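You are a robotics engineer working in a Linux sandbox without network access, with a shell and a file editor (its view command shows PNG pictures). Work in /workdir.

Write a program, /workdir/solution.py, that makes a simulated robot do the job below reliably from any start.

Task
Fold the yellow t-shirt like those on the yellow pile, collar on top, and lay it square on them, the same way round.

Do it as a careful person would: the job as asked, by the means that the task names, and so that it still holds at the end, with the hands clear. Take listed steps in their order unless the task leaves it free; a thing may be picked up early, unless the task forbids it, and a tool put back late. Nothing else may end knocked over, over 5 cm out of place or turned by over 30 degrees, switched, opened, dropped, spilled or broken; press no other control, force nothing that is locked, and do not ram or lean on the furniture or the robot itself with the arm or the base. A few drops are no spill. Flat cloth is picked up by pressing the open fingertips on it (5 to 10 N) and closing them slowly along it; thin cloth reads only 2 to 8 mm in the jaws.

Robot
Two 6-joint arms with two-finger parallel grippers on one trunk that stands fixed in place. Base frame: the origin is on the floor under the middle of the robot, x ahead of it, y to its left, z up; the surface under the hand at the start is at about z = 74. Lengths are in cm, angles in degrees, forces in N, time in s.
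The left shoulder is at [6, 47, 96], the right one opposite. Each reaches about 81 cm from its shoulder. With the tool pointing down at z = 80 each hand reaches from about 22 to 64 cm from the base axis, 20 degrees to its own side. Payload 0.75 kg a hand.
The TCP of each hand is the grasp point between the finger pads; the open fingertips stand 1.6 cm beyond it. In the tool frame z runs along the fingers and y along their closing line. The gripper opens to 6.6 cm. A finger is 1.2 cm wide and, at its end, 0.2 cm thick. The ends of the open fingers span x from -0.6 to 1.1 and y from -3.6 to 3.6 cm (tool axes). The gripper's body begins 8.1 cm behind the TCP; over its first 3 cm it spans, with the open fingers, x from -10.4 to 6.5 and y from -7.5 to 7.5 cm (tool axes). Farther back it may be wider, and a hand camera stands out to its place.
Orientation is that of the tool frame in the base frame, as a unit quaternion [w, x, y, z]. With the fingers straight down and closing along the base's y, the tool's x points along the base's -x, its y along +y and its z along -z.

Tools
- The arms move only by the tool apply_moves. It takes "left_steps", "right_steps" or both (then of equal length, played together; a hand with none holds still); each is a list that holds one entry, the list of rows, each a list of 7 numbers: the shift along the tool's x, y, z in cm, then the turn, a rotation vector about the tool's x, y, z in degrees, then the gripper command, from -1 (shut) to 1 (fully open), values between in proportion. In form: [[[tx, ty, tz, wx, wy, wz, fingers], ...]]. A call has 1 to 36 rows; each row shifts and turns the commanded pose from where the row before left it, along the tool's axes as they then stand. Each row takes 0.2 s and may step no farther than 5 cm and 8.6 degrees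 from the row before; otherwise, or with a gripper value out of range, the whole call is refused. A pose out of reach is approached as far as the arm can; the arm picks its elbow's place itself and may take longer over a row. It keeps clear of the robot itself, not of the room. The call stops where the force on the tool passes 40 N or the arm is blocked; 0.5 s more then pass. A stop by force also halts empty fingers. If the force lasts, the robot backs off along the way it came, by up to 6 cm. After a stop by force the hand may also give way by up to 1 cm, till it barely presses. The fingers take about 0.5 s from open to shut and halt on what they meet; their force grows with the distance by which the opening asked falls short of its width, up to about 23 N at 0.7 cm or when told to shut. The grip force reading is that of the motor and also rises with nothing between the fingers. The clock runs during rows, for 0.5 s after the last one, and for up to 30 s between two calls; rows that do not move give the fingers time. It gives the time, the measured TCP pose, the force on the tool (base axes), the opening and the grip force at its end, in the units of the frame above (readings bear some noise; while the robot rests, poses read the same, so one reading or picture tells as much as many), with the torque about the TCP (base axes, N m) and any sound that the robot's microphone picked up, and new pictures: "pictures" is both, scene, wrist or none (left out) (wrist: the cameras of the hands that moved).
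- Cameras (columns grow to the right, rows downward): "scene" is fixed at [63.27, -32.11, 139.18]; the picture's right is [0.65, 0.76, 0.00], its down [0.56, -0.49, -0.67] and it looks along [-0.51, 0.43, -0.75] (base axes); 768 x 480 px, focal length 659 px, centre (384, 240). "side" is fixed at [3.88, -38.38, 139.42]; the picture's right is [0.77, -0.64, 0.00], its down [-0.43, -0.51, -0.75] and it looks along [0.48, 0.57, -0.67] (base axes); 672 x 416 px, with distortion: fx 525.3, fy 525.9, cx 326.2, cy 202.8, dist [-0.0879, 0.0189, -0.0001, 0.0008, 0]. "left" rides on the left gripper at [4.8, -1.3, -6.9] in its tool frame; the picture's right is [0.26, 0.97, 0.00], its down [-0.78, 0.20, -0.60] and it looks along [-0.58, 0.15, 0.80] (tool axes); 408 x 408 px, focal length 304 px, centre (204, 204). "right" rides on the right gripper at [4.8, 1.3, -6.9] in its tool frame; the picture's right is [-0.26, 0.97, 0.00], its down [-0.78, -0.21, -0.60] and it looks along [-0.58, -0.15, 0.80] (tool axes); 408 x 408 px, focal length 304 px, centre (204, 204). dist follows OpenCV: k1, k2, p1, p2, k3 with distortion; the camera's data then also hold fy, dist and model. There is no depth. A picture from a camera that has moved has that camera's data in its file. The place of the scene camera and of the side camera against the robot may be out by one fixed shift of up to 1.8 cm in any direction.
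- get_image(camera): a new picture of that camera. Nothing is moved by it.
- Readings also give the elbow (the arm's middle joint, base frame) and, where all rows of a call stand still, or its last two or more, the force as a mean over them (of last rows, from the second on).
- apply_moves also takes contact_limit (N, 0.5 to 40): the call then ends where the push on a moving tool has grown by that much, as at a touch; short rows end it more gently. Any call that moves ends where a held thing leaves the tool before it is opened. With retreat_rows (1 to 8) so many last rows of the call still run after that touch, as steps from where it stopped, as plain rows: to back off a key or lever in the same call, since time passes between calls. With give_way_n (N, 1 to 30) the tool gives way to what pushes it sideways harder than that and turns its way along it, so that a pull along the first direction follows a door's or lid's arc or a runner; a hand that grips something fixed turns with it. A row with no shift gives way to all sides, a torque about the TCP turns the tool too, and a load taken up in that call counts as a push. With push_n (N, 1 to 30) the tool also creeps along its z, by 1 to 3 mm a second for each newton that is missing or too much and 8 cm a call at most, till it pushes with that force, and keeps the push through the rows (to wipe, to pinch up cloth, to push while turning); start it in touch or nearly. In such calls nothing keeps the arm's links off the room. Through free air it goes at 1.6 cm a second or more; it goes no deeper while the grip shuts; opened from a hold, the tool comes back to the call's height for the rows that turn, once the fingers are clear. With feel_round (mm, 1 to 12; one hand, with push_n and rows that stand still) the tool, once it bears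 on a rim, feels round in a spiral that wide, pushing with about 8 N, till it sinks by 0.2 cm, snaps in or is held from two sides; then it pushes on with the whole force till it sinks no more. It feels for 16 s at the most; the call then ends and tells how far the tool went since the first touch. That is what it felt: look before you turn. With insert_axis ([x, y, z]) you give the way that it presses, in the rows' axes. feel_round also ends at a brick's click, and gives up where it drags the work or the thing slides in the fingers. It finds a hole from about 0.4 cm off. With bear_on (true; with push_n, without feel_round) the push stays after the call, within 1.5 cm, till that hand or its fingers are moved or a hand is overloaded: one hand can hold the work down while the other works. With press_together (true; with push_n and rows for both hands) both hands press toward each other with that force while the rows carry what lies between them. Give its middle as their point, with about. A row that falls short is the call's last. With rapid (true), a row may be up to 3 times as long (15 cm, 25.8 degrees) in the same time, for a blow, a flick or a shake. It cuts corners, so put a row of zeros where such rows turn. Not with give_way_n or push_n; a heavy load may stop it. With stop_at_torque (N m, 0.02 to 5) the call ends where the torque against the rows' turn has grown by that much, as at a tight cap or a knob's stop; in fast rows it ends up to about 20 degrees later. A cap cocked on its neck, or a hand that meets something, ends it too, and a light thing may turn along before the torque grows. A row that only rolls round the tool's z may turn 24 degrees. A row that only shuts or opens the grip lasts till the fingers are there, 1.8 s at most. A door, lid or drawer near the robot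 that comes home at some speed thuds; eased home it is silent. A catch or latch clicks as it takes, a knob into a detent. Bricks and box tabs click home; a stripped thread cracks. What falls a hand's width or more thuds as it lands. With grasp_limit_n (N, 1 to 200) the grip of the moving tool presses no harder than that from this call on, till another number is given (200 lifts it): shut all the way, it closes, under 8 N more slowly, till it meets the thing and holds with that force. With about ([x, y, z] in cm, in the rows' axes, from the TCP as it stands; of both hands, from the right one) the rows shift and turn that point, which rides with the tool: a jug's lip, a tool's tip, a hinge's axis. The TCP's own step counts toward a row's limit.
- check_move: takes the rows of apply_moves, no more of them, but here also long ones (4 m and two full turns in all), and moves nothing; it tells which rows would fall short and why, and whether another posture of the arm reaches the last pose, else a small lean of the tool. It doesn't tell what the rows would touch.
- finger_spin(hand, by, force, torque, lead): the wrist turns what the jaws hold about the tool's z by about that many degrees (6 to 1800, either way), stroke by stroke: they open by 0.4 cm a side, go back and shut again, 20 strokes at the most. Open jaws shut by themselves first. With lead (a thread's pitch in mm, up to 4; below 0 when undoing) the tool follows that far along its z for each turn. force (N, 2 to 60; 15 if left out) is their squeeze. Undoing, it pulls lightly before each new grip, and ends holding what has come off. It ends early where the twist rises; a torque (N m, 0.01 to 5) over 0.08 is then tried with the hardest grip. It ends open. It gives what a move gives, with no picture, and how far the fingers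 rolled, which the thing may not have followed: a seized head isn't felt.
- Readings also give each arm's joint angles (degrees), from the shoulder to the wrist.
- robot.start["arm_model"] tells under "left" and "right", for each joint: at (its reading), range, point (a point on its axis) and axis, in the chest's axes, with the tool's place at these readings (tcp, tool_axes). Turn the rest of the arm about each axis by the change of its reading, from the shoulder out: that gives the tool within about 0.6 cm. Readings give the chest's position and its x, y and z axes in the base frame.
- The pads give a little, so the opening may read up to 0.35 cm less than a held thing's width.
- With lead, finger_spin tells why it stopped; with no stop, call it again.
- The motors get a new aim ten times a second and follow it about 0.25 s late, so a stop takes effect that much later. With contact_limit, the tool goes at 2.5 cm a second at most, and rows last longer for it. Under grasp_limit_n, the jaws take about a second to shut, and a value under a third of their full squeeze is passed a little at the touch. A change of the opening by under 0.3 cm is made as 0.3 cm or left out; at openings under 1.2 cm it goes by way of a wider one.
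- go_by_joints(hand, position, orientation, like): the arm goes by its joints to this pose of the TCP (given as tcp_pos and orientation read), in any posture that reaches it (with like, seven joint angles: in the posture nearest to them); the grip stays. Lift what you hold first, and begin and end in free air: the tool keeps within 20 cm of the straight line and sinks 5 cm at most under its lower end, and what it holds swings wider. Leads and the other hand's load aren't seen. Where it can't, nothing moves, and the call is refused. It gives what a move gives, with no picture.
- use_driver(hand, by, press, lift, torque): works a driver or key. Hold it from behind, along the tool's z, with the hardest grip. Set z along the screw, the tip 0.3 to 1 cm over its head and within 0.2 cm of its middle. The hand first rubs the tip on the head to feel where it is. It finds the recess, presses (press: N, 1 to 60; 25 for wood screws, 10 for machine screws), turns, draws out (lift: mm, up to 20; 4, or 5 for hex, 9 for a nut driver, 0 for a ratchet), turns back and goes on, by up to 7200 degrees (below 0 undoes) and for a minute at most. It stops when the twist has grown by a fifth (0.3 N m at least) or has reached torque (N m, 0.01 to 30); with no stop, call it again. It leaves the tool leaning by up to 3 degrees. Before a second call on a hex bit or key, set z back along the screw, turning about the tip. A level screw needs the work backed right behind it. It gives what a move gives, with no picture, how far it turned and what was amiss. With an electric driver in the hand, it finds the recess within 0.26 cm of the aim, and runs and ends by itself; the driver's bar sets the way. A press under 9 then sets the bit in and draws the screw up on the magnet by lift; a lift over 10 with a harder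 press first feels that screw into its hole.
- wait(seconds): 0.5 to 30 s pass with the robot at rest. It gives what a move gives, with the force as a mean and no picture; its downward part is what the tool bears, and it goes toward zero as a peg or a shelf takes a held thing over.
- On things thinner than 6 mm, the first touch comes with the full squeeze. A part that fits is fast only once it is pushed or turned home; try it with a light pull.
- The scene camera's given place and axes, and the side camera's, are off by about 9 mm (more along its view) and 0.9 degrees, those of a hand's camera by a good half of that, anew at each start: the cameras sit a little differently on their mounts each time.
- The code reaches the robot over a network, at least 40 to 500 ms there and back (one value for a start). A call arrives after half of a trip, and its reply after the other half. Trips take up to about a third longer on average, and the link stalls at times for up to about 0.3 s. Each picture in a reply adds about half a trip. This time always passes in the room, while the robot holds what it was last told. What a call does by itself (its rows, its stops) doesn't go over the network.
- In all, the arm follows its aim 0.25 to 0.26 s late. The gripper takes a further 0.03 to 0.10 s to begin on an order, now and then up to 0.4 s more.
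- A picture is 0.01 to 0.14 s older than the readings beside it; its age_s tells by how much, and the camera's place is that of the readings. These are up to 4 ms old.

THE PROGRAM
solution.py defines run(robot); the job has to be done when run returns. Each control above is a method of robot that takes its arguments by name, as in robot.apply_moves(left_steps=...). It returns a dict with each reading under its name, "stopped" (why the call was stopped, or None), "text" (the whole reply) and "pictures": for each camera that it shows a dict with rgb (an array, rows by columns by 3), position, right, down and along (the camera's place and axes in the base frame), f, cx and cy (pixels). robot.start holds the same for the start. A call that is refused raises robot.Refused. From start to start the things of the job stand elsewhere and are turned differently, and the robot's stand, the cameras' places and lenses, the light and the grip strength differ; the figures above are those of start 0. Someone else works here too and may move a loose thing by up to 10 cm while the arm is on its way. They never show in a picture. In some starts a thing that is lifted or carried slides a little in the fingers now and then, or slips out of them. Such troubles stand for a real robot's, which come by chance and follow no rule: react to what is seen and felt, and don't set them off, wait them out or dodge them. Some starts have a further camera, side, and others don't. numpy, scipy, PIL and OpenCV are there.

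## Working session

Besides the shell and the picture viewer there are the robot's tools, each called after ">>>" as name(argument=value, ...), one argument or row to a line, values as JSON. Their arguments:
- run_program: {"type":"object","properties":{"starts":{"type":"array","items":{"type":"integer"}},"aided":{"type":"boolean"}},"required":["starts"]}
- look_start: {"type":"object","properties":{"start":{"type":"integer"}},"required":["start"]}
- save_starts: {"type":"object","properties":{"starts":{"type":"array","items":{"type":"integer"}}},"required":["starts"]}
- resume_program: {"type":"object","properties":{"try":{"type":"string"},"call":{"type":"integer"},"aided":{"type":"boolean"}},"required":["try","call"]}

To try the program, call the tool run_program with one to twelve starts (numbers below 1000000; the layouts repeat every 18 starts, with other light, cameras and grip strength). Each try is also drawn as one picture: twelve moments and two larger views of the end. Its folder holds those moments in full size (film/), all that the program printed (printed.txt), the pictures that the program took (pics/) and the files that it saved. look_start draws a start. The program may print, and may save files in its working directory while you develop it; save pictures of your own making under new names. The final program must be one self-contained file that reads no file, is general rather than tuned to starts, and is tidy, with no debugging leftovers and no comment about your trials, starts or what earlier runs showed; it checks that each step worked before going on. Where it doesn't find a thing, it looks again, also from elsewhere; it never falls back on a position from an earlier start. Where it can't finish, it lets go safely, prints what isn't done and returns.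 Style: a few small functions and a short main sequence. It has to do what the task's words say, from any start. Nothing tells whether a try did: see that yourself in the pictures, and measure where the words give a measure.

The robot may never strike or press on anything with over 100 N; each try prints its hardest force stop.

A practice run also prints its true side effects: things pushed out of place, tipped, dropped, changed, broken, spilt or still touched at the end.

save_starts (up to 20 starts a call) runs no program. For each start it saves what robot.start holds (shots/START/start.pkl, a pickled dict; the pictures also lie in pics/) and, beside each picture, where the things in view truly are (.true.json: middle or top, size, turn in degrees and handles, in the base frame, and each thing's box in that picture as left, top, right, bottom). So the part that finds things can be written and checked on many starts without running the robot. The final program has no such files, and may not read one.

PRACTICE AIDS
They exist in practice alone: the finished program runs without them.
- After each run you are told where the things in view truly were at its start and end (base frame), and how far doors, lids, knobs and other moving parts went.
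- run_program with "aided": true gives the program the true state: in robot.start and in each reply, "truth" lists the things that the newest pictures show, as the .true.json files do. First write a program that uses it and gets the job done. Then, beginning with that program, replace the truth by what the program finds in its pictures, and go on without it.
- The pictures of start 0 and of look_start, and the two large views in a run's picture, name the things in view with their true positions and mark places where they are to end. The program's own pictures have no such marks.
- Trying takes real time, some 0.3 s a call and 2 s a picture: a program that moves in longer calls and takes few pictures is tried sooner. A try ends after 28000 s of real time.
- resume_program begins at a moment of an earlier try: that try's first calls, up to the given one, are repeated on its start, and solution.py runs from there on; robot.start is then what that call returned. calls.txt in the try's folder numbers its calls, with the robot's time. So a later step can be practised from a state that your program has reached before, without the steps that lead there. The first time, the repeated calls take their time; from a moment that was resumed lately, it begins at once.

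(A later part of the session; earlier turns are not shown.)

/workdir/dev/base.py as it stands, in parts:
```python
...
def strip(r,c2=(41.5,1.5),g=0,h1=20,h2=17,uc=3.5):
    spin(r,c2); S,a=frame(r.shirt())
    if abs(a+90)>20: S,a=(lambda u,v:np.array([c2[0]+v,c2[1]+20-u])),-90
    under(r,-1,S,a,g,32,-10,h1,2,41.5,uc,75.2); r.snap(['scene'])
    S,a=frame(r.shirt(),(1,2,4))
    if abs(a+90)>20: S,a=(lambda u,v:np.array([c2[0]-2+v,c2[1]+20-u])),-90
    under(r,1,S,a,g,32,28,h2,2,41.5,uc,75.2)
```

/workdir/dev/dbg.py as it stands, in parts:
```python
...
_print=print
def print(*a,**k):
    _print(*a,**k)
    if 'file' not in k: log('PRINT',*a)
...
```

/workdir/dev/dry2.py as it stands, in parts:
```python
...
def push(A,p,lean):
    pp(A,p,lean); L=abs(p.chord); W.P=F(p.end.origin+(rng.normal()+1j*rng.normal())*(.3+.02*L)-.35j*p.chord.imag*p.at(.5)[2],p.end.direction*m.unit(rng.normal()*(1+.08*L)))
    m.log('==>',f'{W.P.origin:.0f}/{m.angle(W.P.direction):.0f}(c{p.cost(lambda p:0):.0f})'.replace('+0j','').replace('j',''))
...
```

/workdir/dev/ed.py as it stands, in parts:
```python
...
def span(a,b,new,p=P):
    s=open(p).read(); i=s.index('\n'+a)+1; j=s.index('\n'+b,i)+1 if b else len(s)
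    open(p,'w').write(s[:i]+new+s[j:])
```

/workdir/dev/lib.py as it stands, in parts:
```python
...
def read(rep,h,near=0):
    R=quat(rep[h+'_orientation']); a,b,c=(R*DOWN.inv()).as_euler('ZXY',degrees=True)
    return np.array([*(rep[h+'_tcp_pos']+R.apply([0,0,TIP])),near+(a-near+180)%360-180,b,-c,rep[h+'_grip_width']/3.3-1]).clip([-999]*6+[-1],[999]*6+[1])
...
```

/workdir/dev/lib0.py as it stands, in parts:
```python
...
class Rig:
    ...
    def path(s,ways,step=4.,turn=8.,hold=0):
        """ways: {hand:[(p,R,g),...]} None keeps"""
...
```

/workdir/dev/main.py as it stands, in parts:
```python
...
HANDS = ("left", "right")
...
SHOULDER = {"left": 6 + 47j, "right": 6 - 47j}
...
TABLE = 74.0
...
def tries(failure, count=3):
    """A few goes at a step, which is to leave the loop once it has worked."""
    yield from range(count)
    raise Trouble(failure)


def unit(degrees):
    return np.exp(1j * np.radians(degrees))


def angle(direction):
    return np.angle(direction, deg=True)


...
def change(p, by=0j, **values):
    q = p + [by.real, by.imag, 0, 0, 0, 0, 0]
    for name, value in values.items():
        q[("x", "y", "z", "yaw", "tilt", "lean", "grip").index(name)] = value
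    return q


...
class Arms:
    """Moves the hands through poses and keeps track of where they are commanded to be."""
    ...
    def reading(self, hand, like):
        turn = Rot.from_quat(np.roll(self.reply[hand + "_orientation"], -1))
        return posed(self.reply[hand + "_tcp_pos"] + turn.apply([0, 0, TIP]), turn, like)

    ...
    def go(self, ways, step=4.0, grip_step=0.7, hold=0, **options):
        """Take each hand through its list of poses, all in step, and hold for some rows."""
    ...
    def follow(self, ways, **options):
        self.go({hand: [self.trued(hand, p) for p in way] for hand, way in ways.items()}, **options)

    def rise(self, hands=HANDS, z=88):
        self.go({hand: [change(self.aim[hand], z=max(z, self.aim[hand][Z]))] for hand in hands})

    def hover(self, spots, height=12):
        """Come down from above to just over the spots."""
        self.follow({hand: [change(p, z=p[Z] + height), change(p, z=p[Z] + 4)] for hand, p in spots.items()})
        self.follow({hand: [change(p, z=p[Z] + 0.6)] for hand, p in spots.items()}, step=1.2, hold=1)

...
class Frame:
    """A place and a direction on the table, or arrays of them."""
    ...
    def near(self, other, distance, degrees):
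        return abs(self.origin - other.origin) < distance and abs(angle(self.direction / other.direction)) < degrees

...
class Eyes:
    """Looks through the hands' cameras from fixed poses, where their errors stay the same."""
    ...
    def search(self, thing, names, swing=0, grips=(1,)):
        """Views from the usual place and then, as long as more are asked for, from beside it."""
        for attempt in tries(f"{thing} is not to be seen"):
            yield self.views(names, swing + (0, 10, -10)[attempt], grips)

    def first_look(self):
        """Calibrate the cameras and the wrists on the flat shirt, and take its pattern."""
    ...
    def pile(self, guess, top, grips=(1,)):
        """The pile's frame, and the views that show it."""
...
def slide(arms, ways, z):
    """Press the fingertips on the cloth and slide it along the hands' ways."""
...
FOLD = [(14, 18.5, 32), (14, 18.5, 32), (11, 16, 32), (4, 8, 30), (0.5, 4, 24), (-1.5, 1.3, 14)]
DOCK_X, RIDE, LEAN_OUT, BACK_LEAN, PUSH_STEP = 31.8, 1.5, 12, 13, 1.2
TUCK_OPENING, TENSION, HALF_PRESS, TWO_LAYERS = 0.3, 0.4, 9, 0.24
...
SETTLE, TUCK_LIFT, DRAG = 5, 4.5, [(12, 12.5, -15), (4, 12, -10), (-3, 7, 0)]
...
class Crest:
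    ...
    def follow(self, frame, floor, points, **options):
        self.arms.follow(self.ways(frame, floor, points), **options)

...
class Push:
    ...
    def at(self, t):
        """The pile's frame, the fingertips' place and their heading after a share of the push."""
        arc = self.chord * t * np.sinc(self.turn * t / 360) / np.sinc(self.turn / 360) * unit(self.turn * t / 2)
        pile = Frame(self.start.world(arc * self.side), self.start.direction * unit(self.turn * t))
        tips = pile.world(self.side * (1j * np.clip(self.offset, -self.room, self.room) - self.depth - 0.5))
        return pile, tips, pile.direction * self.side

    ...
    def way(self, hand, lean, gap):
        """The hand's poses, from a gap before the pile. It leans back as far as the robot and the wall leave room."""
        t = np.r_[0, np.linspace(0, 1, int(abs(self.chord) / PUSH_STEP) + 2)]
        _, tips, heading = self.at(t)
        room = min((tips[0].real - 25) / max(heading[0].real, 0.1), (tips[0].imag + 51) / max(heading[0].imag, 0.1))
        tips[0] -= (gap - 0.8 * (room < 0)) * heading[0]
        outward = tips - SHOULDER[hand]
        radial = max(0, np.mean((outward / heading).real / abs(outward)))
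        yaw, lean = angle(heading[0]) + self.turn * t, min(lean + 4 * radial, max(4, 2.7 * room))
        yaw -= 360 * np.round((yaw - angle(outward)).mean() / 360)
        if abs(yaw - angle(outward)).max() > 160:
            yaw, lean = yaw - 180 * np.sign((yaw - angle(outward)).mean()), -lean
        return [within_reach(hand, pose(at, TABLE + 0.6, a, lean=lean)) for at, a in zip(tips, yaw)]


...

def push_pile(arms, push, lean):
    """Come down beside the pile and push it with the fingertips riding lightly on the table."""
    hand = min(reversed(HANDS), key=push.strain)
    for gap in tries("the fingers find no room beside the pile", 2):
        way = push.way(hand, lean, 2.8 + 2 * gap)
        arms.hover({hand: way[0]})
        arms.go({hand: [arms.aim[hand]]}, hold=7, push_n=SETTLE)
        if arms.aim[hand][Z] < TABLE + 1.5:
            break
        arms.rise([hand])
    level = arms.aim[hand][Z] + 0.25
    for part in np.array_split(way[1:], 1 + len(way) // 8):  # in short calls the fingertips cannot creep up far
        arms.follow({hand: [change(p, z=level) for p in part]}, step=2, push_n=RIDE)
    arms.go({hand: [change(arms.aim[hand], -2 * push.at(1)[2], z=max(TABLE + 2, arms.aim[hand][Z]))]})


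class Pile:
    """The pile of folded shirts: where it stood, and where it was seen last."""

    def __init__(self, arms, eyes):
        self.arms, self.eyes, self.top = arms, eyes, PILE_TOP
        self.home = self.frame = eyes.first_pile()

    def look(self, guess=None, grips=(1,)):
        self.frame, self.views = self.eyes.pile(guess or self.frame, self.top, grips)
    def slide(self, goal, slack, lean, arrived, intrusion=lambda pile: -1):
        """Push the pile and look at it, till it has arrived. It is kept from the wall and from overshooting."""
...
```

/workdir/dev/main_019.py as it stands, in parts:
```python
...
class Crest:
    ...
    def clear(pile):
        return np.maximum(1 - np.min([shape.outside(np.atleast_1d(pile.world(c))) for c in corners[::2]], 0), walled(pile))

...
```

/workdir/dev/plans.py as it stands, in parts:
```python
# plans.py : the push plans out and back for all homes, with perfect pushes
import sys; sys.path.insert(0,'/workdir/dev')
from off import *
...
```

>>> run_program(
  starts=[4,11,22],
  aided=true,
)

```text
start 4: the program ran to its end; ended at 56 s after 32 calls; force stops 1, the hardest at 56 N; side effects: none; picture: runs/030_start4/film.png
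truly, at the start (base frame, cm): yellow t-shirt middle [46.7, -8.0, 74.2], its own corners (two of the hem, then the upper outer ends) [[70.7, -23.4, 74.2], [68.9, 9.8, 74.2], [33.9, 16.6, 74.3], [36.5, -33.8, 74.3]], the middle of its top edge [26.4, -9.1, 74.2], 100% lying open; letter cube middle [31.1, 27.8, 75.6], turned -86.0 degrees; round bead middle [35.5, 30.2, 75.7], turned -74.0 degrees; letter cube middle [31.1, 32.6, 75.6], turned -90.0 degrees; folded yellow t-shirt middle [57.6, -51.8, 77.1], turned -117.0 degrees; folded yellow t-shirt middle [56.9, -52.0, 75.0], turned -119.0 degrees; end ball middle [35.5, 35.0, 75.7], turned -90.0 degrees
truly, at the end (base frame, cm): yellow t-shirt middle [46.7, -8.0, 74.2], its own corners (two of the hem, then the upper outer ends) [[70.7, -23.4, 74.2], [68.9, 9.8, 74.2], [33.9, 16.6, 74.3], [36.5, -33.8, 74.3]], the middle of its top edge [26.4, -9.1, 74.2], 100% lying open; folded yellow t-shirt middle [57.6, -51.8, 77.1], turned -117.0 degrees; folded yellow t-shirt middle [56.9, -52.0, 75.0], turned -119.0 degrees; letter cube middle [31.1, 27.8, 75.6], turned -86.0 degrees; round bead middle [35.5, 30.2, 75.7], turned -74.0 degrees; letter cube middle [31.1, 32.6, 75.6], turned -90.0 degrees; end ball middle [35.5, 35.0, 75.7], turned -90.0 degrees
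fast 17 2 f0 3 t 1.2 short 9.1 dz -0.2 stopped in row ): the force on the tool passed 
tool 17 2 f0 18 t 0.8 short 9.4 dz -0.3 ok 
slow 17 0.45 f0 8 t 5.2 short 0.3 dz -0.1 ok 
limit 17 2 f0 1 t 2.8 short 5.5 dz -0.5 stopped in row ): the force on the tool changed
slow 10 0.45 f0 4 t 5.4 short 0.6 dz 0.2 ok 
limit 10 2 f0 9 t 2.2 short 6.8 dz -0.3 stopped in row ): the force on the tool changed

start 11: the program ran to its end; ended at 61 s after 32 calls; force stops 1, the hardest at 59 N; side effects: none; picture: runs/030_start11/film.png
truly, at the start (base frame, cm): yellow t-shirt middle [46.7, -8.0, 74.2], its own corners (two of the hem, then the upper outer ends) [[70.7, -23.4, 74.2], [68.9, 9.8, 74.2], [33.9, 16.6, 74.3], [36.5, -33.8, 74.3]], the middle of its top edge [26.4, -9.1, 74.2], 100% lying open; letter cube middle [31.1, 27.8, 75.6], turned -86.0 degrees; round bead middle [35.5, 30.2, 75.7], turned -74.0 degrees; folded yellow t-shirt middle [58.3, -47.7, 77.1], turned -89.0 degrees; letter cube middle [31.1, 32.6, 75.6], turned -90.0 degrees; beadable pen middle [45.8, 35.0, 83.0], turned -90.0 degrees; folded yellow t-shirt middle [58.2, -48.5, 75.0], turned -91.0 degrees; end ball middle [35.5, 35.0, 75.7], turned -90.0 degrees; pin board middle [33.3, 35.0, 74.7], turned -90.0 degrees; letter cube middle [31.1, 37.4, 75.6], turned -94.0 degrees; round bead middle [35.5, 39.8, 75.7], turned -82.0 degrees; letter cube middle [31.1, 42.2, 75.6], turned -98.0 degrees
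truly, at the end (base frame, cm): yellow t-shirt middle [46.7, -8.0, 74.2], its own corners (two of the hem, then the upper outer ends) [[70.7, -23.4, 74.2], [68.9, 9.8, 74.2], [33.9, 16.6, 74.3], [36.5, -33.8, 74.3]], the middle of its top edge [26.4, -9.1, 74.2], 100% lying open; folded yellow t-shirt middle [58.3, -47.7, 77.1], turned -89.0 degrees; folded yellow t-shirt middle [58.2, -48.5, 75.0], turned -91.0 degrees; letter cube middle [31.1, 27.8, 75.6], turned -86.0 degrees; round bead middle [35.5, 30.2, 75.7], turned -74.0 degrees; letter cube middle [31.1, 32.6, 75.6], turned -90.0 degrees; beadable pen middle [45.8, 35.0, 83.0], turned -90.0 degrees; end ball middle [35.5, 35.0, 75.7], turned -90.0 degrees; pin board middle [33.3, 35.0, 74.7], turned -90.0 degrees; letter cube middle [31.1, 37.4, 75.6], turned -94.0 degrees; round bead middle [35.5, 39.8, 75.7], turned -82.0 degrees; letter cube middle [31.1, 42.2, 75.6], turned -98.0 degrees
fast 17 2 f0 2 t 2.0 short 5.2 dz -0.3 stopped in row ): the force on the tool passed 
tool 17 2 f0 12 t 2.2 short 0.5 dz -0.0 ok 
slow 17 0.45 f0 10 t 5.2 short 0.9 dz -0.2 ok 
limit 17 2 f0 1 t 3.1 short 4.6 dz -0.7 stopped in row ): the force on the tool changed
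slow 10 0.45 f0 1 t 5.4 short 0.5 dz -0.1 ok 
limit 10 2 f0 4 t 2.2 short 7.0 dz -0.2 stopped in row ): the force on the tool changed

start 22: the program ran to its end; ended at 61 s after 32 calls; force stops 0; side effects: none; picture: runs/030_start22/film.png
truly, at the start (base frame, cm): yellow t-shirt middle [46.7, -8.0, 74.2], its own corners (two of the hem, then the upper outer ends) [[70.7, -23.4, 74.2], [68.9, 9.8, 74.2], [33.9, 16.6, 74.3], [36.5, -33.8, 74.3]], the middle of its top edge [26.4, -9.1, 74.2], 100% lying open; letter cube middle [31.1, 27.8, 75.6], turned -86.0 degrees; folded yellow t-shirt middle [57.6, -51.8, 77.1], turned -117.0 degrees; round bead middle [35.5, 30.2, 75.7], turned -74.0 degrees; folded yellow t-shirt middle [56.9, -52.0, 75.0], turned -119.0 degrees; pin board middle [33.3, 35.0, 74.7], turned -90.0 degrees
truly, at the end (base frame, cm): yellow t-shirt middle [46.7, -8.0, 74.2], its own corners (two of the hem, then the upper outer ends) [[70.7, -23.4, 74.2], [68.9, 9.8, 74.2], [33.9, 16.6, 74.3], [36.5, -33.8, 74.3]], the middle of its top edge [26.4, -9.1, 74.2], 100% lying open; folded yellow t-shirt middle [57.6, -51.8, 77.1], turned -117.0 degrees; folded yellow t-shirt middle [56.9, -52.0, 75.0], turned -119.0 degrees; letter cube middle [31.1, 27.8, 75.6], turned -86.0 degrees; round bead middle [35.5, 30.2, 75.7], turned -74.0 degrees; pin board middle [33.3, 35.0, 74.7], turned -90.0 degrees
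fast 17 2 f0 13 t 2.2 short 1.2 dz -0.3 ok 
tool 17 2 f0 5 t 2.2 short -0.0 dz -0.1 ok 
slow 17 0.45 f0 25 t 6.1 short 0.2 dz -0.2 ok 
limit 17 2 f0 19 t 3.4 short 3.7 dz -0.3 stopped in row ): the force on the tool changed
slow 10 0.45 f0 4 t 5.4 short 1.2 dz -0.3 ok 
limit 10 2 f0 20 t 2.8 short 5.0 dz -0.2 stopped in row ): the force on the tool changed
```

```bash
cd /workdir && python3 - <<'E'
import sys
sys.path.insert(0,'/workdir/dev'); from ed import *
span("def push_pile","class Pile",'''def push_pile(arms, push, lean):
    """Feel for the table beside the pile, and push the pile with the fingertips held just clear of the table."""
    hand = min(reversed(HANDS), key=push.strain)
    for gap in tries("the fingers find no room beside the pile", 2):
        way = push.way(hand, lean, 2.8 + 2 * gap)
        arms.hover({hand: way[0]})
        arms.go({hand: [arms.aim[hand]]}, hold=7, push_n=SETTLE)
        if arms.aim[hand][Z] < TABLE + 1.5:
            break
        arms.rise([hand])
    level, sag = arms.aim[hand][Z] + CLEAR, SAG
    for p in way:
        try:
            arms.follow({hand: [change(p, z=level + sag)]}, contact_limit=15)
            sag += GAIN * (level - arms.reading(hand, p)[Z])
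        except Trouble:  # the fingertips have caught on the table
            level, sag = level + 0.3, max(sag, SAG)
            arms.go({hand: [change(arms.aim[hand], z=level + sag)]})
    arms.go({hand: [change(arms.aim[hand], -2 * push.at(1)[2], z=level + sag + 1)]})


''')
rep("DOCK_X, RIDE, LEAN_OUT, BACK_LEAN, PUSH_STEP = 31.8, 1.5, 12, 13, 1.2","DOCK_X, LEAN_OUT, BACK_LEAN, PUSH_STEP, CLEAR, SAG, GAIN = 31.8, 12, 13, 3.2, 0.8, 1.1, 0.7")
rep("""        radial = max(0, np.mean((outward / heading).real / abs(outward)))
        yaw, lean = angle(heading[0]) + self.turn * t, min(lean + 4 * radial, max(4, 2.7 * room))""","""        yaw, lean = angle(heading[0]) + self.turn * t, min(lean, max(4, 2.7 * room))""")
E
cat > dev/probe31.py <<'E'

SEQ=[]
def _send2(s,path,options,old=Arms.send):
    h=list(path)[0]
    try: return old(s,path,options)
    except Trouble as e: SEQ.append('X'); raise
    finally:
        if 'push_n' in options: SEQ.append(s.reading(h,path[h][-1])[Z])
        if 'contact_limit' in options: SEQ.append(s.reading(h,path[h][-1])[Z])
Arms.send=_send2
def _pp(arms,p,lean,old=push_pile):
    SEQ.clear(); old(arms,p,lean); _,tips,hd=p.at(0); o=tips-SHOULDER['right']
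    z0=SEQ[0]; s=' '.join(x if x=='X' else '%.1f'%(x-z0) for x in SEQ[1:])
    arms.go({'right':[arms.aim['right']]},hold=14,push_n=5)
    _print('r%.0f rad%.1f'%(abs(o),(o/hd).real/abs(o)),s,'| table %.1f'%(SEQ[-1]-z0))
push_pile=_pp
def run(robot):
    arms = Arms(robot); eyes=Eyes(arms); eyes.first_look(); pile=Pile(arms,eyes)
    class Enough(Exception): pass
    for goal in (Frame(54-42j,unit(10)),Frame(37-41j,unit(-15)),pile.home):
        try: pile.slide(goal,14,13,lambda f,c: c>=2 or f.near(goal,3,20),lambda p: p.origin.imag+38)
        except Trouble as e: _print(e)
E
cat dev/main.py dev/dbg.py dev/probe31.py > solution.py
```

```text
(no output)
```

>>> run_program(
  starts=[2,7,19,26],
  aided=true,
)

```text
start 2: the program ran to its end; ended at 143 s after 60 calls; force stops 0; side effects: none; picture: runs/031_start2/film.png
truly, at the start (base frame, cm): yellow t-shirt middle [41.7, 2.0, 74.2], its own corners (two of the hem, then the upper outer ends) [[65.7, -13.4, 74.2], [63.9, 19.8, 74.2], [28.9, 26.6, 74.3], [31.5, -23.8, 74.3]], the middle of its top edge [21.4, 0.9, 74.2], 100% lying open; letter cube middle [26.1, 37.8, 75.6], turned -86.0 degrees; round bead middle [30.5, 40.2, 75.7], turned -74.0 degrees; beadable pen middle [40.8, 45.0, 83.0], turned -90.0 degrees; folded yellow t-shirt middle [34.1, -44.0, 77.1], turned -75.0 degrees; letter cube middle [26.1, 42.6, 75.6], turned -90.0 degrees; end ball middle [30.5, 45.0, 75.7], turned -90.0 degrees; folded yellow t-shirt middle [34.3, -44.3, 75.0], turned -77.0 degrees; pin board middle [28.3, 45.0, 74.7], turned -90.0 degrees; letter cube middle [26.1, 47.4, 75.6], turned -94.0 degrees; round bead middle [30.5, 49.8, 75.7], turned -82.0 degrees
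truly, at the end (base frame, cm): yellow t-shirt middle [41.7, 2.0, 74.2], its own corners (two of the hem, then the upper outer ends) [[65.7, -13.4, 74.2], [63.9, 19.8, 74.2], [28.9, 26.6, 74.3], [31.5, -23.8, 74.3]], the middle of its top edge [21.4, 0.9, 74.2], 100% lying open; folded yellow t-shirt middle [35.5, -46.7, 77.1], turned -87.0 degrees; folded yellow t-shirt middle [35.7, -46.1, 75.0], turned -85.0 degrees; letter cube middle [26.1, 37.8, 75.6], turned -86.0 degrees; round bead middle [30.5, 40.2, 75.7], turned -74.0 degrees; beadable pen middle [40.8, 45.0, 83.0], turned -90.0 degrees
r31 rad-0.2 0.9 0.9 1.1 | table 0.0
r28 rad-0.5 X 0.4 1.8 1.7 1.3 | table 0.8
r32 rad-0.1 1.0 1.1 1.3 0.9 | table 0.1
r26 rad-0.4 1.3 1.0 1.0 | table 0.5
r29 rad-0.6 1.1 1.1 1.0 0.8 | table 0.5

start 7: the program ran to its end; ended at 147 s after 66 calls; force stops 0; side effects: none; picture: runs/031_start7/film.png
truly, at the start (base frame, cm): yellow t-shirt middle [41.7, 2.0, 74.2], its own corners (two of the hem, then the upper outer ends) [[65.7, -13.5, 74.2], [63.9, 19.8, 74.2], [28.9, 26.6, 74.3], [31.5, -23.8, 74.3]], the middle of its top edge [21.4, 0.9, 74.2], 100% lying open; beadable pen middle [40.8, 45.0, 83.0], turned -90.0 degrees; end ball middle [30.5, 45.0, 75.7], turned -90.0 degrees; pin board middle [28.3, 45.0, 74.7], turned -90.0 degrees; round bead middle [30.5, 49.8, 75.7], turned -82.0 degrees; leaflet middle [74.2, 41.5, 87.3], turned -90.0 degrees; letter cube middle [26.1, 52.2, 75.6], turned -98.0 degrees
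truly, at the end (base frame, cm): yellow t-shirt middle [41.7, 2.0, 74.2], its own corners (two of the hem, then the upper outer ends) [[65.7, -13.5, 74.2], [63.9, 19.8, 74.2], [28.9, 26.6, 74.3], [31.5, -23.8, 74.3]], the middle of its top edge [21.4, 0.9, 74.2], 100% lying open; folded yellow t-shirt middle [39.4, -47.6, 77.1], turned -66.0 degrees; letter cube middle [26.1, 37.8, 75.6], turned -86.0 degrees; folded yellow t-shirt middle [43.2, -45.9, 75.0], turned -68.0 degrees; round bead middle [30.5, 40.2, 75.7], turned -74.0 degrees; beadable pen middle [40.8, 45.0, 83.0], turned -90.0 degrees
r27 rad0.9 1.5 1.2 0.9 0.8 0.8 | table 0.1
r59 rad-1.0 0.0 0.1 1.1 1.9 X 2.1 1.9 1.8 1.8 | table 1.8
r31 rad-0.1 1.0 0.9 0.9 | table 0.3
r34 rad0.1 0.8 0.8 1.4 | table 0.0
r35 rad-0.7 0.8 1.0 1.0 0.9 0.9 | table 0.2

start 19: the program ran to its end; ended at 157 s after 67 calls; force stops 0; side effects: none; picture: runs/031_start19/film.png
truly, at the start (base frame, cm): yellow t-shirt middle [41.7, 2.0, 74.2], its own corners (two of the hem, then the upper outer ends) [[65.7, -13.5, 74.2], [63.9, 19.8, 74.2], [28.9, 26.6, 74.3], [31.5, -23.8, 74.3]], the middle of its top edge [21.4, 0.9, 74.2], 100% lying open; round bead middle [30.5, 40.2, 75.7], turned -74.0 degrees; letter cube middle [26.1, 37.8, 75.6], turned -86.0 degrees; letter cube middle [26.1, 42.6, 75.6], turned -90.0 degrees; pin board middle [28.3, 45.0, 74.7], turned -90.0 degrees; folded yellow t-shirt middle [42.4, -41.2, 77.1], turned -121.0 degrees; folded yellow t-shirt middle [41.7, -41.4, 75.0], turned -124.0 degrees; leaflet middle [74.2, 41.5, 87.3], turned -90.0 degrees
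truly, at the end (base frame, cm): yellow t-shirt middle [41.7, 2.0, 74.2], its own corners (two of the hem, then the upper outer ends) [[65.7, -13.5, 74.2], [63.9, 19.8, 74.2], [28.9, 26.6, 74.3], [31.5, -23.8, 74.3]], the middle of its top edge [21.4, 0.9, 74.2], 100% lying open; folded yellow t-shirt middle [39.4, -39.7, 77.1], turned -110.0 degrees; letter cube middle [26.1, 37.8, 75.6], turned -86.0 degrees; folded yellow t-shirt middle [37.9, -39.7, 75.0], turned -121.0 degrees; round bead middle [30.5, 40.2, 75.7], turned -74.0 degrees
r25 rad0.6 1.5 1.3 X 1.2 2.2 1.7 X 1.7 | table 1.7
r47 rad0.0 0.3 0.5 1.8 | table 0.0
r56 rad-1.0 0.0 0.8 0.4 1.0 1.0 1.0 | table -0.0
r36 rad-0.6 0.8 1.0 1.1 1.2 | table -0.0
r22 rad0.0 1.5 1.4 0.9 0.7 0.9 | table 0.1

start 26: the program ran to its end; ended at 143 s after 59 calls; force stops 0; side effects: none; picture: runs/031_start26/film.png
truly, at the start (base frame, cm): yellow t-shirt middle [41.7, 2.0, 74.2], its own corners (two of the hem, then the upper outer ends) [[65.7, -13.5, 74.2], [63.9, 19.8, 74.2], [28.9, 26.6, 74.3], [31.5, -23.8, 74.3]], the middle of its top edge [21.4, 0.9, 74.2], 100% lying open; letter cube middle [26.1, 37.8, 75.6], turned -86.0 degrees; folded yellow t-shirt middle [39.8, -42.4, 77.1], turned -120.0 degrees; folded yellow t-shirt middle [39.1, -42.6, 75.0], turned -122.0 degrees; pin board middle [28.3, 45.0, 74.7], turned -90.0 degrees
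truly, at the end (base frame, cm): yellow t-shirt middle [41.7, 2.0, 74.2], its own corners (two of the hem, then the upper outer ends) [[65.7, -13.5, 74.2], [63.9, 19.8, 74.2], [28.9, 26.6, 74.3], [31.5, -23.8, 74.3]], the middle of its top edge [21.4, 0.9, 74.2], 100% lying open; folded yellow t-shirt middle [37.6, -41.7, 77.1], turned -130.0 degrees; folded yellow t-shirt middle [38.0, -41.7, 75.0], turned -125.0 degrees; letter cube middle [26.1, 37.8, 75.6], turned -86.0 degrees
r27 rad0.5 1.4 1.3 0.9 0.9 | table -0.3
r34 rad0.3 1.2 1.3 1.1 | table -0.0
r49 rad-0.9 0.2 0.6 1.0 1.3 | table 0.0
r42 rad-0.7 0.3 1.0 1.5 | table -0.0
r28 rad0.3 1.3 1.2 0.9 | table -0.1
```

```bash
cd /workdir && python3 - <<'E'
import sys
sys.path.insert(0,'/workdir/dev'); from ed import *
span("    level, sag = arms.aim","class Pile",'''    table, sag, heading = arms.aim[hand][Z], SAG, push.at(0.5)[2]
    for p in way:  # fingertips that go away from the shoulder would lock on the table; the others may brush it
        level = table + np.clip(0.4 + unit(angle((p[X] + 1j * p[Y] - SHOULDER[hand]) / heading)).real, 0.1, CLEAR)
        arms.follow({hand: [change(p, z=level + sag)]}, contact_limit=25)
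        low = level - arms.reading(hand, p)[Z]
        sag += min(low, low / 2)
    arms.go({hand: [change(arms.aim[hand], -2 * push.at(1)[2], z=level + sag + 1)]})


''')
rep("CLEAR, SAG, GAIN = 31.8, 12, 13, 3.2, 0.8, 1.1, 0.7","CLEAR, SAG = 31.8, 12, 13, 3.2, 0.8, 0.8")
E
cat dev/main.py dev/dbg.py dev/probe31.py > solution.py
```

```text
(no output)
```

>>> run_program(
  starts=[7,19,26,33],
  aided=true,
)

```text
start 7: the program ran to its end; ended at 150 s after 66 calls; force stops 0; side effects: club pile was pushed out of place; picture: runs/032_start7/film.png
truly, at the start (base frame, cm): yellow t-shirt middle [41.7, 2.0, 74.2], its own corners (two of the hem, then the upper outer ends) [[65.7, -13.5, 74.2], [63.9, 19.8, 74.2], [28.9, 26.6, 74.3], [31.5, -23.8, 74.3]], the middle of its top edge [21.4, 0.9, 74.2], 100% lying open; beadable pen middle [40.8, 45.0, 83.0], turned -90.0 degrees; end ball middle [30.5, 45.0, 75.7], turned -90.0 degrees; pin board middle [28.3, 45.0, 74.7], turned -90.0 degrees; round bead middle [30.5, 49.8, 75.7], turned -82.0 degrees; leaflet middle [74.2, 41.5, 87.3], turned -90.0 degrees; letter cube middle [26.1, 52.2, 75.6], turned -98.0 degrees
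truly, at the end (base frame, cm): yellow t-shirt middle [41.7, 2.0, 74.2], its own corners (two of the hem, then the upper outer ends) [[65.7, -13.5, 74.2], [63.9, 19.8, 74.2], [28.9, 26.6, 74.3], [31.5, -23.8, 74.3]], the middle of its top edge [21.4, 0.9, 74.2], 100% lying open; folded yellow t-shirt middle [37.8, -48.5, 77.1], turned -71.0 degrees; folded yellow t-shirt middle [38.9, -47.9, 75.0], turned -70.0 degrees; letter cube middle [26.1, 37.8, 75.6], turned -86.0 degrees; round bead middle [30.5, 40.2, 75.7], turned -74.0 degrees; beadable pen middle [40.8, 45.0, 83.0], turned -90.0 degrees
r28 rad0.9 1.2 1.0 0.7 0.8 0.7 | table 0.1
r59 rad-1.0 -0.0 -0.1 0.3 0.0 -0.1 -0.1 -0.2 -0.2 | table -0.2
r36 rad-0.2 -0.0 0.2 0.7 | table -0.0
r36 rad-0.2 -0.0 0.2 0.6 0.2 | table -0.6
r25 rad-0.2 0.1 1.1 0.5 0.3 0.5 | table -0.1

start 19: the program ran to its end; ended at 156 s after 67 calls; force stops 0; side effects: none; picture: runs/032_start19/film.png
truly, at the start (base frame, cm): yellow t-shirt middle [41.7, 2.0, 74.2], its own corners (two of the hem, then the upper outer ends) [[65.7, -13.5, 74.2], [63.9, 19.8, 74.2], [28.9, 26.6, 74.3], [31.5, -23.8, 74.3]], the middle of its top edge [21.4, 0.9, 74.2], 100% lying open; round bead middle [30.5, 40.2, 75.7], turned -74.0 degrees; letter cube middle [26.1, 37.8, 75.6], turned -86.0 degrees; letter cube middle [26.1, 42.6, 75.6], turned -90.0 degrees; pin board middle [28.3, 45.0, 74.7], turned -90.0 degrees; folded yellow t-shirt middle [42.4, -41.2, 77.1], turned -121.0 degrees; folded yellow t-shirt middle [41.7, -41.4, 75.0], turned -124.0 degrees; leaflet middle [74.2, 41.5, 87.3], turned -90.0 degrees
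truly, at the end (base frame, cm): yellow t-shirt middle [41.7, 2.0, 74.2], its own corners (two of the hem, then the upper outer ends) [[65.7, -13.5, 74.2], [63.9, 19.8, 74.2], [28.9, 26.6, 74.3], [31.5, -23.8, 74.3]], the middle of its top edge [21.4, 0.9, 74.2], 100% lying open; folded yellow t-shirt middle [38.8, -39.4, 77.1], turned -114.0 degrees; letter cube middle [26.1, 37.8, 75.6], turned -86.0 degrees; folded yellow t-shirt middle [39.0, -40.1, 75.0], turned -115.0 degrees; round bead middle [30.5, 40.2, 75.7], turned -74.0 degrees
A move was cut short: stopped in row 1 (right hand): the force on the tool changed by as much as was asked; the commanded pose now lies on the row's line, as far along as the tool got
r26 rad0.7 1.1 1.2 0.8 0.7 0.7 0.6 | table -0.3
r59 rad-1.0 0.0 -0.1 -0.2 0.5 -0.2 -0.2 -0.2 -0.2 | table -0.2
r35 rad-0.6 0.0 0.1 0.2 0.3 | table -0.0
r24 rad0.1 0.8 0.8 0.6 0.6 0.8 | table 0.1

start 26: the program ran to its end; ended at 139 s after 60 calls; force stops 0; side effects: none; picture: runs/032_start26/film.png
truly, at the start (base frame, cm): yellow t-shirt middle [41.7, 2.0, 74.2], its own corners (two of the hem, then the upper outer ends) [[65.7, -13.5, 74.2], [63.9, 19.8, 74.2], [28.9, 26.6, 74.3], [31.5, -23.8, 74.3]], the middle of its top edge [21.4, 0.9, 74.2], 100% lying open; letter cube middle [26.1, 37.8, 75.6], turned -86.0 degrees; folded yellow t-shirt middle [39.8, -42.4, 77.1], turned -120.0 degrees; folded yellow t-shirt middle [39.1, -42.6, 75.0], turned -122.0 degrees; pin board middle [28.3, 45.0, 74.7], turned -90.0 degrees
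truly, at the end (base frame, cm): yellow t-shirt middle [41.7, 2.0, 74.2], its own corners (two of the hem, then the upper outer ends) [[65.7, -13.5, 74.2], [63.9, 19.8, 74.2], [28.9, 26.6, 74.3], [31.5, -23.8, 74.3]], the middle of its top edge [21.4, 0.9, 74.2], 100% lying open; folded yellow t-shirt middle [37.7, -42.0, 77.1], turned -119.0 degrees; folded yellow t-shirt middle [37.8, -42.5, 75.0], turned -121.0 degrees; letter cube middle [26.1, 37.8, 75.6], turned -86.0 degrees
r27 rad0.5 1.1 1.1 0.8 0.9 | table -0.3
r34 rad0.3 0.8 1.0 1.0 | table 0.0
r49 rad-0.9 0.1 0.1 0.1 0.1 | table 0.0
r39 rad-0.7 0.1 0.0 0.0 0.1 | table -0.0
r24 rad0.5 1.1 1.0 0.8 0.8 | table -0.4

start 33: the program ran to its end; ended at 144 s after 64 calls; force stops 0; side effects: club pile was pushed out of place; picture: runs/032_start33/film.png
truly, at the start (base frame, cm): yellow t-shirt middle [41.7, 2.0, 74.2], its own corners (two of the hem, then the upper outer ends) [[65.7, -13.4, 74.2], [63.9, 19.8, 74.2], [28.9, 26.6, 74.3], [31.5, -23.8, 74.3]], the middle of its top edge [21.4, 0.9, 74.2], 100% lying open; beadable pen middle [40.8, 45.0, 83.0], turned -90.0 degrees; letter cube middle [26.1, 37.8, 75.6], turned -86.0 degrees; round bead middle [30.5, 40.2, 75.7], turned -74.0 degrees; letter cube middle [26.1, 42.6, 75.6], turned -90.0 degrees; end ball middle [30.5, 45.0, 75.7], turned -90.0 degrees; pin board middle [28.3, 45.0, 74.7], turned -90.0 degrees; letter cube middle [26.1, 47.4, 75.6], turned -94.0 degrees; round bead middle [30.5, 49.8, 75.7], turned -82.0 degrees; folded yellow t-shirt middle [51.7, -41.6, 77.1], turned -113.0 degrees; folded yellow t-shirt middle [51.2, -41.9, 75.0], turned -115.0 degrees; letter cube middle [26.1, 52.2,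 75.6], turned -98.0 degrees
truly, at the end (base frame, cm): yellow t-shirt middle [41.7, 2.0, 74.2], its own corners (two of the hem, then the upper outer ends) [[65.7, -13.4, 74.2], [63.9, 19.8, 74.2], [28.9, 26.6, 74.3], [31.5, -23.8, 74.3]], the middle of its top edge [21.4, 0.9, 74.2], 100% lying open; folded yellow t-shirt middle [40.4, -38.8, 77.1], turned -114.0 degrees; letter cube middle [26.1, 37.8, 75.6], turned -86.0 degrees; folded yellow t-shirt middle [40.5, -39.4, 75.0], turned -115.0 degrees; round bead middle [30.5, 40.2, 75.7], turned -74.0 degrees; beadable pen middle [40.8, 45.0, 83.0], turned -90.0 degrees
r33 rad0.8 0.8 1.1 0.8 0.8 | table -0.0
r49 rad0.1 0.1 0.1 0.7 | table 0.1
r59 rad-1.0 -0.0 -0.1 0.6 0.1 0.0 0.1 0.1 | table 0.1
r38 rad-0.4 0.0 0.0 0.5 0.2 | table -0.0
r23 rad0.2 0.9 0.9 0.6 0.7 0.8 | table 0.1
```

```bash
cd /workdir && grep -B7 -A2 "ERR" runs/032_start19/log.txt | cut -c1-170 | sed 's/  */ /g'; grep -h "push_pile" runs/032_start{7,33}/log.txt | grep -v hover | sed 's/.*F //; s/ w .*//' | tr -d '[]' | awk '{f=sqrt($1*$1+$2*$2+$3*$3); printf "%.0f ", f}'
```

```text
PILE 0.67 42.2-41.1j -31.0
PUSH r 42.2-41.1j -31 > 53.7-45.0j -6 chord 12.2-0.1j off -4.3 cost 6.8
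 7 push_pile/hover/_send2 t=20 r [ 27.5 -36.9 78.6 -27.9 0.3 13. 1. ] off [ 0.3 0.7 0.5 -0.3 1.1 0. ] F [0.7 0.2 2.2] w 6.61 
 8 push_pile/hover/_send2 t=22 r [ 27.5 -36.9 75.2 -27.9 0.3 12.8 1. ] off [0.4 0.7 0.3 0.1 1.1 0.4] F [0.1 1.1 1.9] w 6.61 
 9 _pp/push_pile/_send2 t=24 r [ 27.5 -36.9 75.2 -27.9 0.3 12.8 1. ] off [ 0.3 0.6 -0.5 0.1 0.9 0.3] F [-0.2 0. 2. ] w 6.61 
 10 _pp/push_pile/_send2 t=25 r [ 27.5 -36.9 76.3 -27.9 0.3 12.9 1. ] off [-0.4 -0.2 -0.4 0.3 -0.4 -0.4] F [ 1.4 1.1 -2.8] w 6.61 
 11 _pp/push_pile/_send2 t=27 r [ 29.9 -38.3 76. -27.9 0.3 13. 1. ] off [-0.6 -0.3 -0.2 0. -0.7 -0.7] F [-2. -0.9 1.3] w 6.61 
 12 _pp/push_pile/_send2 t=29 r [ 32.4 -41.1 75.7 -21.6 0.3 13.3 1. ] off [-1.4 1.5 0.2 -0.8 0.1 -0.6] F [-0.5 -3. 3.6] w 6.58 ERR stopped in row 1 (right hand
PRINT A move was cut short: stopped in row 1 (right hand): the force on the tool changed by as much as was asked; the commanded pose now lies on the row's line, as far al
 13 guard/let_go/_send2 t=30 l [ 28. 24. 115. -92. 11. -8. 1.] off [ 0.1 -0.2 -0.2 0.4 -0.1 -0.5] F [ 0.6 0.3 -0.3] w 6.61 
1 0 4 3 3 3 5 4 11 4 12 8 8 11 8 8 6 5 10 3 4 3 4 5 12 4 4 3 3 1 4 5 2 3 3 3 15 3 3 3 3 4 11 1 1 5 6 13 3 10 6 1 13 11 10 5 12 7 4 4 6 3 1 5 1 5 3 3 4 
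```

```bash
cd /workdir && cat > /tmp/hv.py <<'E'
import re,glob,sys,numpy as np
np.set_printoptions(precision=2,suppress=True,linewidth=200)
def arr(s): return [np.array(x.split(),float) for x in re.findall(r'\[([^\]]*)\]',s)]
R={}
for f in glob.glob('/workdir/runs/029_start*/log.txt'):
    L=[l for l in open(f).read().split('\n') if re.match(r' *\d+ ',l)]; n=0
    for i,l in enumerate(L):
        if i>4 and 'pinch/shut_on' in l and ' hover' in L[i-1] and ' l [' in l and ' r [' in L[i+1] and ' hover' in L[i-4] and ' l [' in L[i-4] and 'pinch' not in L[i-5]:
            w=arr(l)[0]; kind=('f1' if w[0]<44 else 'f2') if 'fold_side' in l else 'tuck' if w[0]<53 else 'drag'
            for k in (0,1):
                o=[arr(L[i+d+k])[1][:2] for d in(-4,-2,0,2)]
                R.setdefault((kind,'lr'[k]),[]).append(np.r_[o[0],o[1],o[2],o[2]+o[3]])
for k in sorted(R):
    r=np.array(R[k]); print(k,len(r),'mean',r.mean(0),'sd',r.std(0)[[0,1,6,7]],'sd resid',(r[:,6:]-r[:,:2]).std(0))
for kind in('tuck','drag'):
    a,b=np.array(R[kind,'l']),np.array(R[kind,'r']); d=a-b; print(kind,'x diff',d[:,::2].mean(0),d[:,::2].std(0),(d[:,6]-d[:,0]).std())
E
python3 /tmp/hv.py
```

```text
Traceback (most recent call last):
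  File "/tmp/hv.py", line 16, in <module>
    a,b=np.array(R[kind,'l']),np.array(R[kind,'r']); d=a-b; print(kind,'x diff',d[:,::2].mean(0),d[:,::2].std(0),(d[:,6]-d[:,0]).std())
                 ~^^^^^^^^^^
KeyError: ('tuck', 'l')
```

```bash
cd /workdir && sed -i "s/' hover' in L\[i-1\]/'hover' in L[i-1]/; s/' hover' in L\[i-4\]/'hover' in L[i-4]/" /tmp/hv.py && python3 /tmp/hv.py
```

```text
('drag', 'l') 13 mean [-0.48  0.18 -0.36  0.08 -0.23  0.   -0.08 -0.12] sd [0.22 0.15 0.14 0.11] sd resid [0.19 0.15]
('drag', 'r') 13 mean [-0.44  0.59 -0.48  0.57 -0.13  0.85  0.18  1.02] sd [0.21 0.28 0.21 0.35] sd resid [0.18 0.14]
('f1', 'l') 12 mean [ 0.18 -0.31  0.23 -0.3   0.29 -0.33  0.35 -0.35] sd [0.17 0.1  0.13 0.06] sd resid [0.1  0.09]
('f1', 'r') 12 mean [0.16 0.36 0.21 0.37 0.3  0.39 0.31 0.38] sd [0.18 0.14 0.13 0.12] sd resid [0.11 0.08]
('f2', 'l') 12 mean [-0.1   0.12 -0.1   0.12  0.03  0.03  0.07 -0.03] sd [0.08 0.15 0.11 0.12] sd resid [0.09 0.08]
('f2', 'r') 12 mean [-0.11 -0.12 -0.15 -0.16  0.01 -0.05  0.07  0.01] sd [0.11 0.14 0.08 0.1 ] sd resid [0.1  0.08]
('tuck', 'l') 12 mean [-0.25  0.18 -0.31  0.24 -0.09  0.02  0.22 -0.12] sd [0.18 0.19 0.17 0.23] sd resid [0.17 0.21]
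('tuck', 'r') 12 mean [-0.23 -0.11 -0.3  -0.2  -0.14 -0.03  0.13  0.11] sd [0.15 0.15 0.11 0.17] sd resid [0.16 0.11]
tuck x diff [-0.02 -0.01  0.05  0.09] [0.22 0.17 0.14 0.19] 0.14976833963009523
drag x diff [-0.05  0.12 -0.1  -0.26] [0.32 0.29 0.25 0.26] 0.2537295769610868
```

```bash
cd /workdir && cat > dev/swing.py <<'E'
# regression of the laid packet's lateral place on what the hands read
import re,glob,sys,numpy as np
np.set_printoptions(precision=2,suppress=True,linewidth=200)
def arr(s): return [np.array(x.split(),float) for x in re.findall(r'\[([^\]]*)\]',s)]
U=lambda a:np.exp(1j*np.radians(a))
R=[]
for run in sys.argv[1].split(','):
  for f in sorted(glob.glob(f'/workdir/runs/{run}_start*/log.txt'),key=lambda f:int(re.search(r'start(\d+)',f)[1])):
    L=open(f).read().split('\n'); P={};W={};E={}; on=False; res=[]; pile=None; done=False
    for l in L:
        if l.startswith('STRIP') and not E: p=l.split(); strip=(complex(p[1]),U(float(p[2])))
        if l.startswith('PILE') and not E: p=l.split(); pile=(complex(p[2]),U(float(p[3])))
        m=re.match(r' *\d+ (\S+) t=\d+ (\w)',l)
        if m and 'shut_on' in m[1]: w,o=arr(l)[:2]; P[m[2]]=complex(*(w[:2]+o[:2])); W[m[2]]=float(re.search(r' w ([\d.]+)',l)[1])
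        if m and m[1].endswith('lay_on_pile/drag_onto'): w,o=arr(l)[:2]; E[m[2]]=complex(*(w[:2]+o[:2]))
        if l.startswith('LOOK') and E:
            n=T=None
            for e in eval(l[l.index('['):]):
                if e[0]=='neck': n=e
                elif e[0][2]>76: T=(complex(*e[0][:2]),U(e[1]+90))
            if n and T:
                g=lambda p:(complex(*p[:2])-T[0])/T[1]; c=sorted((g(p) for p in n[5]),key=lambda q:q.real)
                res.append((g(n[1]).imag,(c[2]+c[3]).imag/2,(c[0]+c[1]).imag/2,g(n[1]).real,(c[0]+c[1]).real/2))
    if not res: continue
    p={h:(P[h]-strip[0])/strip[1] for h in P}; e={h:(E[h]-pile[0])/pile[1] for h in E}
    lead=(p['l']-p['r']).real; mid=(p['l']+p['r']).imag/2; emid=(e['l']+e['r']).imag/2; eturn=-np.degrees((e['l']-e['r']).real/(e['l']-e['r']).imag)
    R.append((int(run),int(re.search(r'start(\d+)',f)[1]),lead,W['l']-W['r'],mid,emid,eturn,*res[0],*res[-1][:3]))
R=np.array(R)
if len(sys.argv)>2: print('run start lead dw mid emid eturn | neck shoulders crease neckx creasex | end'); print(R.round(1))
print('mean',R.mean(0)[2:],'\nsd',R.std(0)[2:])
base=R[:,5]-R[:,4]
for name,y,arm in(('neck',R[:,7],20),('shoulders',R[:,8],19),('crease',R[:,9],-1)):
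    t=y-base-arm*np.radians(R[:,6]); A=np.c_[R[:,2:4],np.ones(len(R))]; k=np.linalg.lstsq(A,t,rcond=None)[0]
    A2=np.c_[R[:,2:7],np.ones(len(R))]; k2=np.linalg.lstsq(A2,y,rcond=None)[0]
    print(name,'lead,dw,const',k,'sd %.2f -> %.2f'%(t.std(),(t-A@k).std()),'free',k2,'%.2f'%(y-A2@k2).std())
E
python3 dev/swing.py 029 1; python3 dev/swing.py 024,026,029
```

```text
run start lead dw mid emid eturn | neck shoulders crease neckx creasex | end
[[ 29.   54.   -0.4  -0.3   0.5   0.1  -0.1   0.2   0.2  -0.6  10.9 -11.2  -0.   -0.   -0.9]
 [ 29.   55.   -0.1   0.5   0.5  -0.6  -2.6  -1.   -0.4  -0.5  10.1 -11.   -1.1  -0.5  -1.3]
 [ 29.   56.    0.1  -0.3   0.4   0.2   0.2   0.    0.4   0.4  10.7  -9.7  -0.4   0.    0.1]
 [ 29.   57.    0.1  -0.    0.3   0.6  -0.1   1.4   0.6  -0.4   9.3 -12.7   1.1   0.2  -0.5]
 [ 29.   59.    0.1  -0.    0.4  -0.8  -0.9  -0.9  -0.5  -2.7   9.9 -11.5  -1.4  -1.3  -3. ]
 [ 29.   61.    0.   -0.1  -0.2  -0.4   0.8   1.2   1.9  -1.2  11.1  -9.3   1.    2.   -1.3]
 [ 29.   62.    0.    0.1   0.3  -0.8   0.    2.3  -2.1  -1.7   9.1 -10.9   2.   -2.2  -1.8]
 [ 29.   63.    0.   -0.2   0.6   0.2  -1.3  -0.1  -0.8  -0.4  10.4  -9.8  -0.3  -1.2  -0.1]
 [ 29.   66.   -0.2   0.2   0.2  -1.1  -3.1  -1.2  -1.9  -2.2   9.4 -12.1  -1.1  -1.9  -2.2]
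 [ 29.   68.   -0.2  -0.1   0.4   0.5  -2.4   0.9   1.8   0.1  10.3 -12.    0.3   1.2  -0.5]
 [ 29.   69.   -0.1  -0.3   0.5  -0.5  -0.5  -1.1  -0.7  -1.7  10.1 -10.4  -1.3  -1.   -1.9]
 [ 29.   70.   -0.1  -0.3   0.3   0.3  -2.4   0.9   1.6  -0.2  10.  -11.7   0.4   1.2  -0.8]]
mean [ -0.06  -0.07   0.36  -0.19  -1.03   0.22   0.01  -0.93  10.1  -11.04  -0.07  -0.29  -1.18] 
sd [0.15 0.25 0.21 0.55 1.23 1.08 1.28 0.93 0.6  1.02 1.03 1.24 0.88]
neck lead,dw,const [-0.35  1.13  1.19] sd 0.83 -> 0.78 free [-0.73  1.52 -2.14  1.27  0.39  1.69] 0.74
shoulders lead,dw,const [-1.7  -0.07  0.79] sd 0.98 -> 0.95 free [-1.01 -0.26 -3.42  1.79 -0.12  1.37] 0.69
crease lead,dw,const [-0.95  0.05 -0.45] sd 0.62 -> 0.61 free [-0.68  1.    0.15  1.64  0.06 -0.58] 0.45
mean [ -0.34  -0.07   0.4    0.17  -0.62   0.33   0.29  -0.21  10.15 -10.84  -0.03  -0.08  -0.62] 
sd [0.71 0.22 0.43 0.54 1.29 1.36 1.55 1.07 0.95 1.07 1.39 1.53 0.97]
neck lead,dw,const [0.33 1.41 0.98] sd 1.26 -> 1.21 free [1.14 1.47 1.23 0.67 0.42 0.47] 0.99
shoulders lead,dw,const [-0.27  0.35  0.66] sd 1.56 -> 1.54 free [ 1.08  0.28  1.55  1.56  0.04 -0.18] 1.18
crease lead,dw,const [-0.28  0.35 -0.06] sd 0.91 -> 0.88 free [ 0.32  0.54  0.74  1.52  0.17 -0.5 ] 0.62
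```

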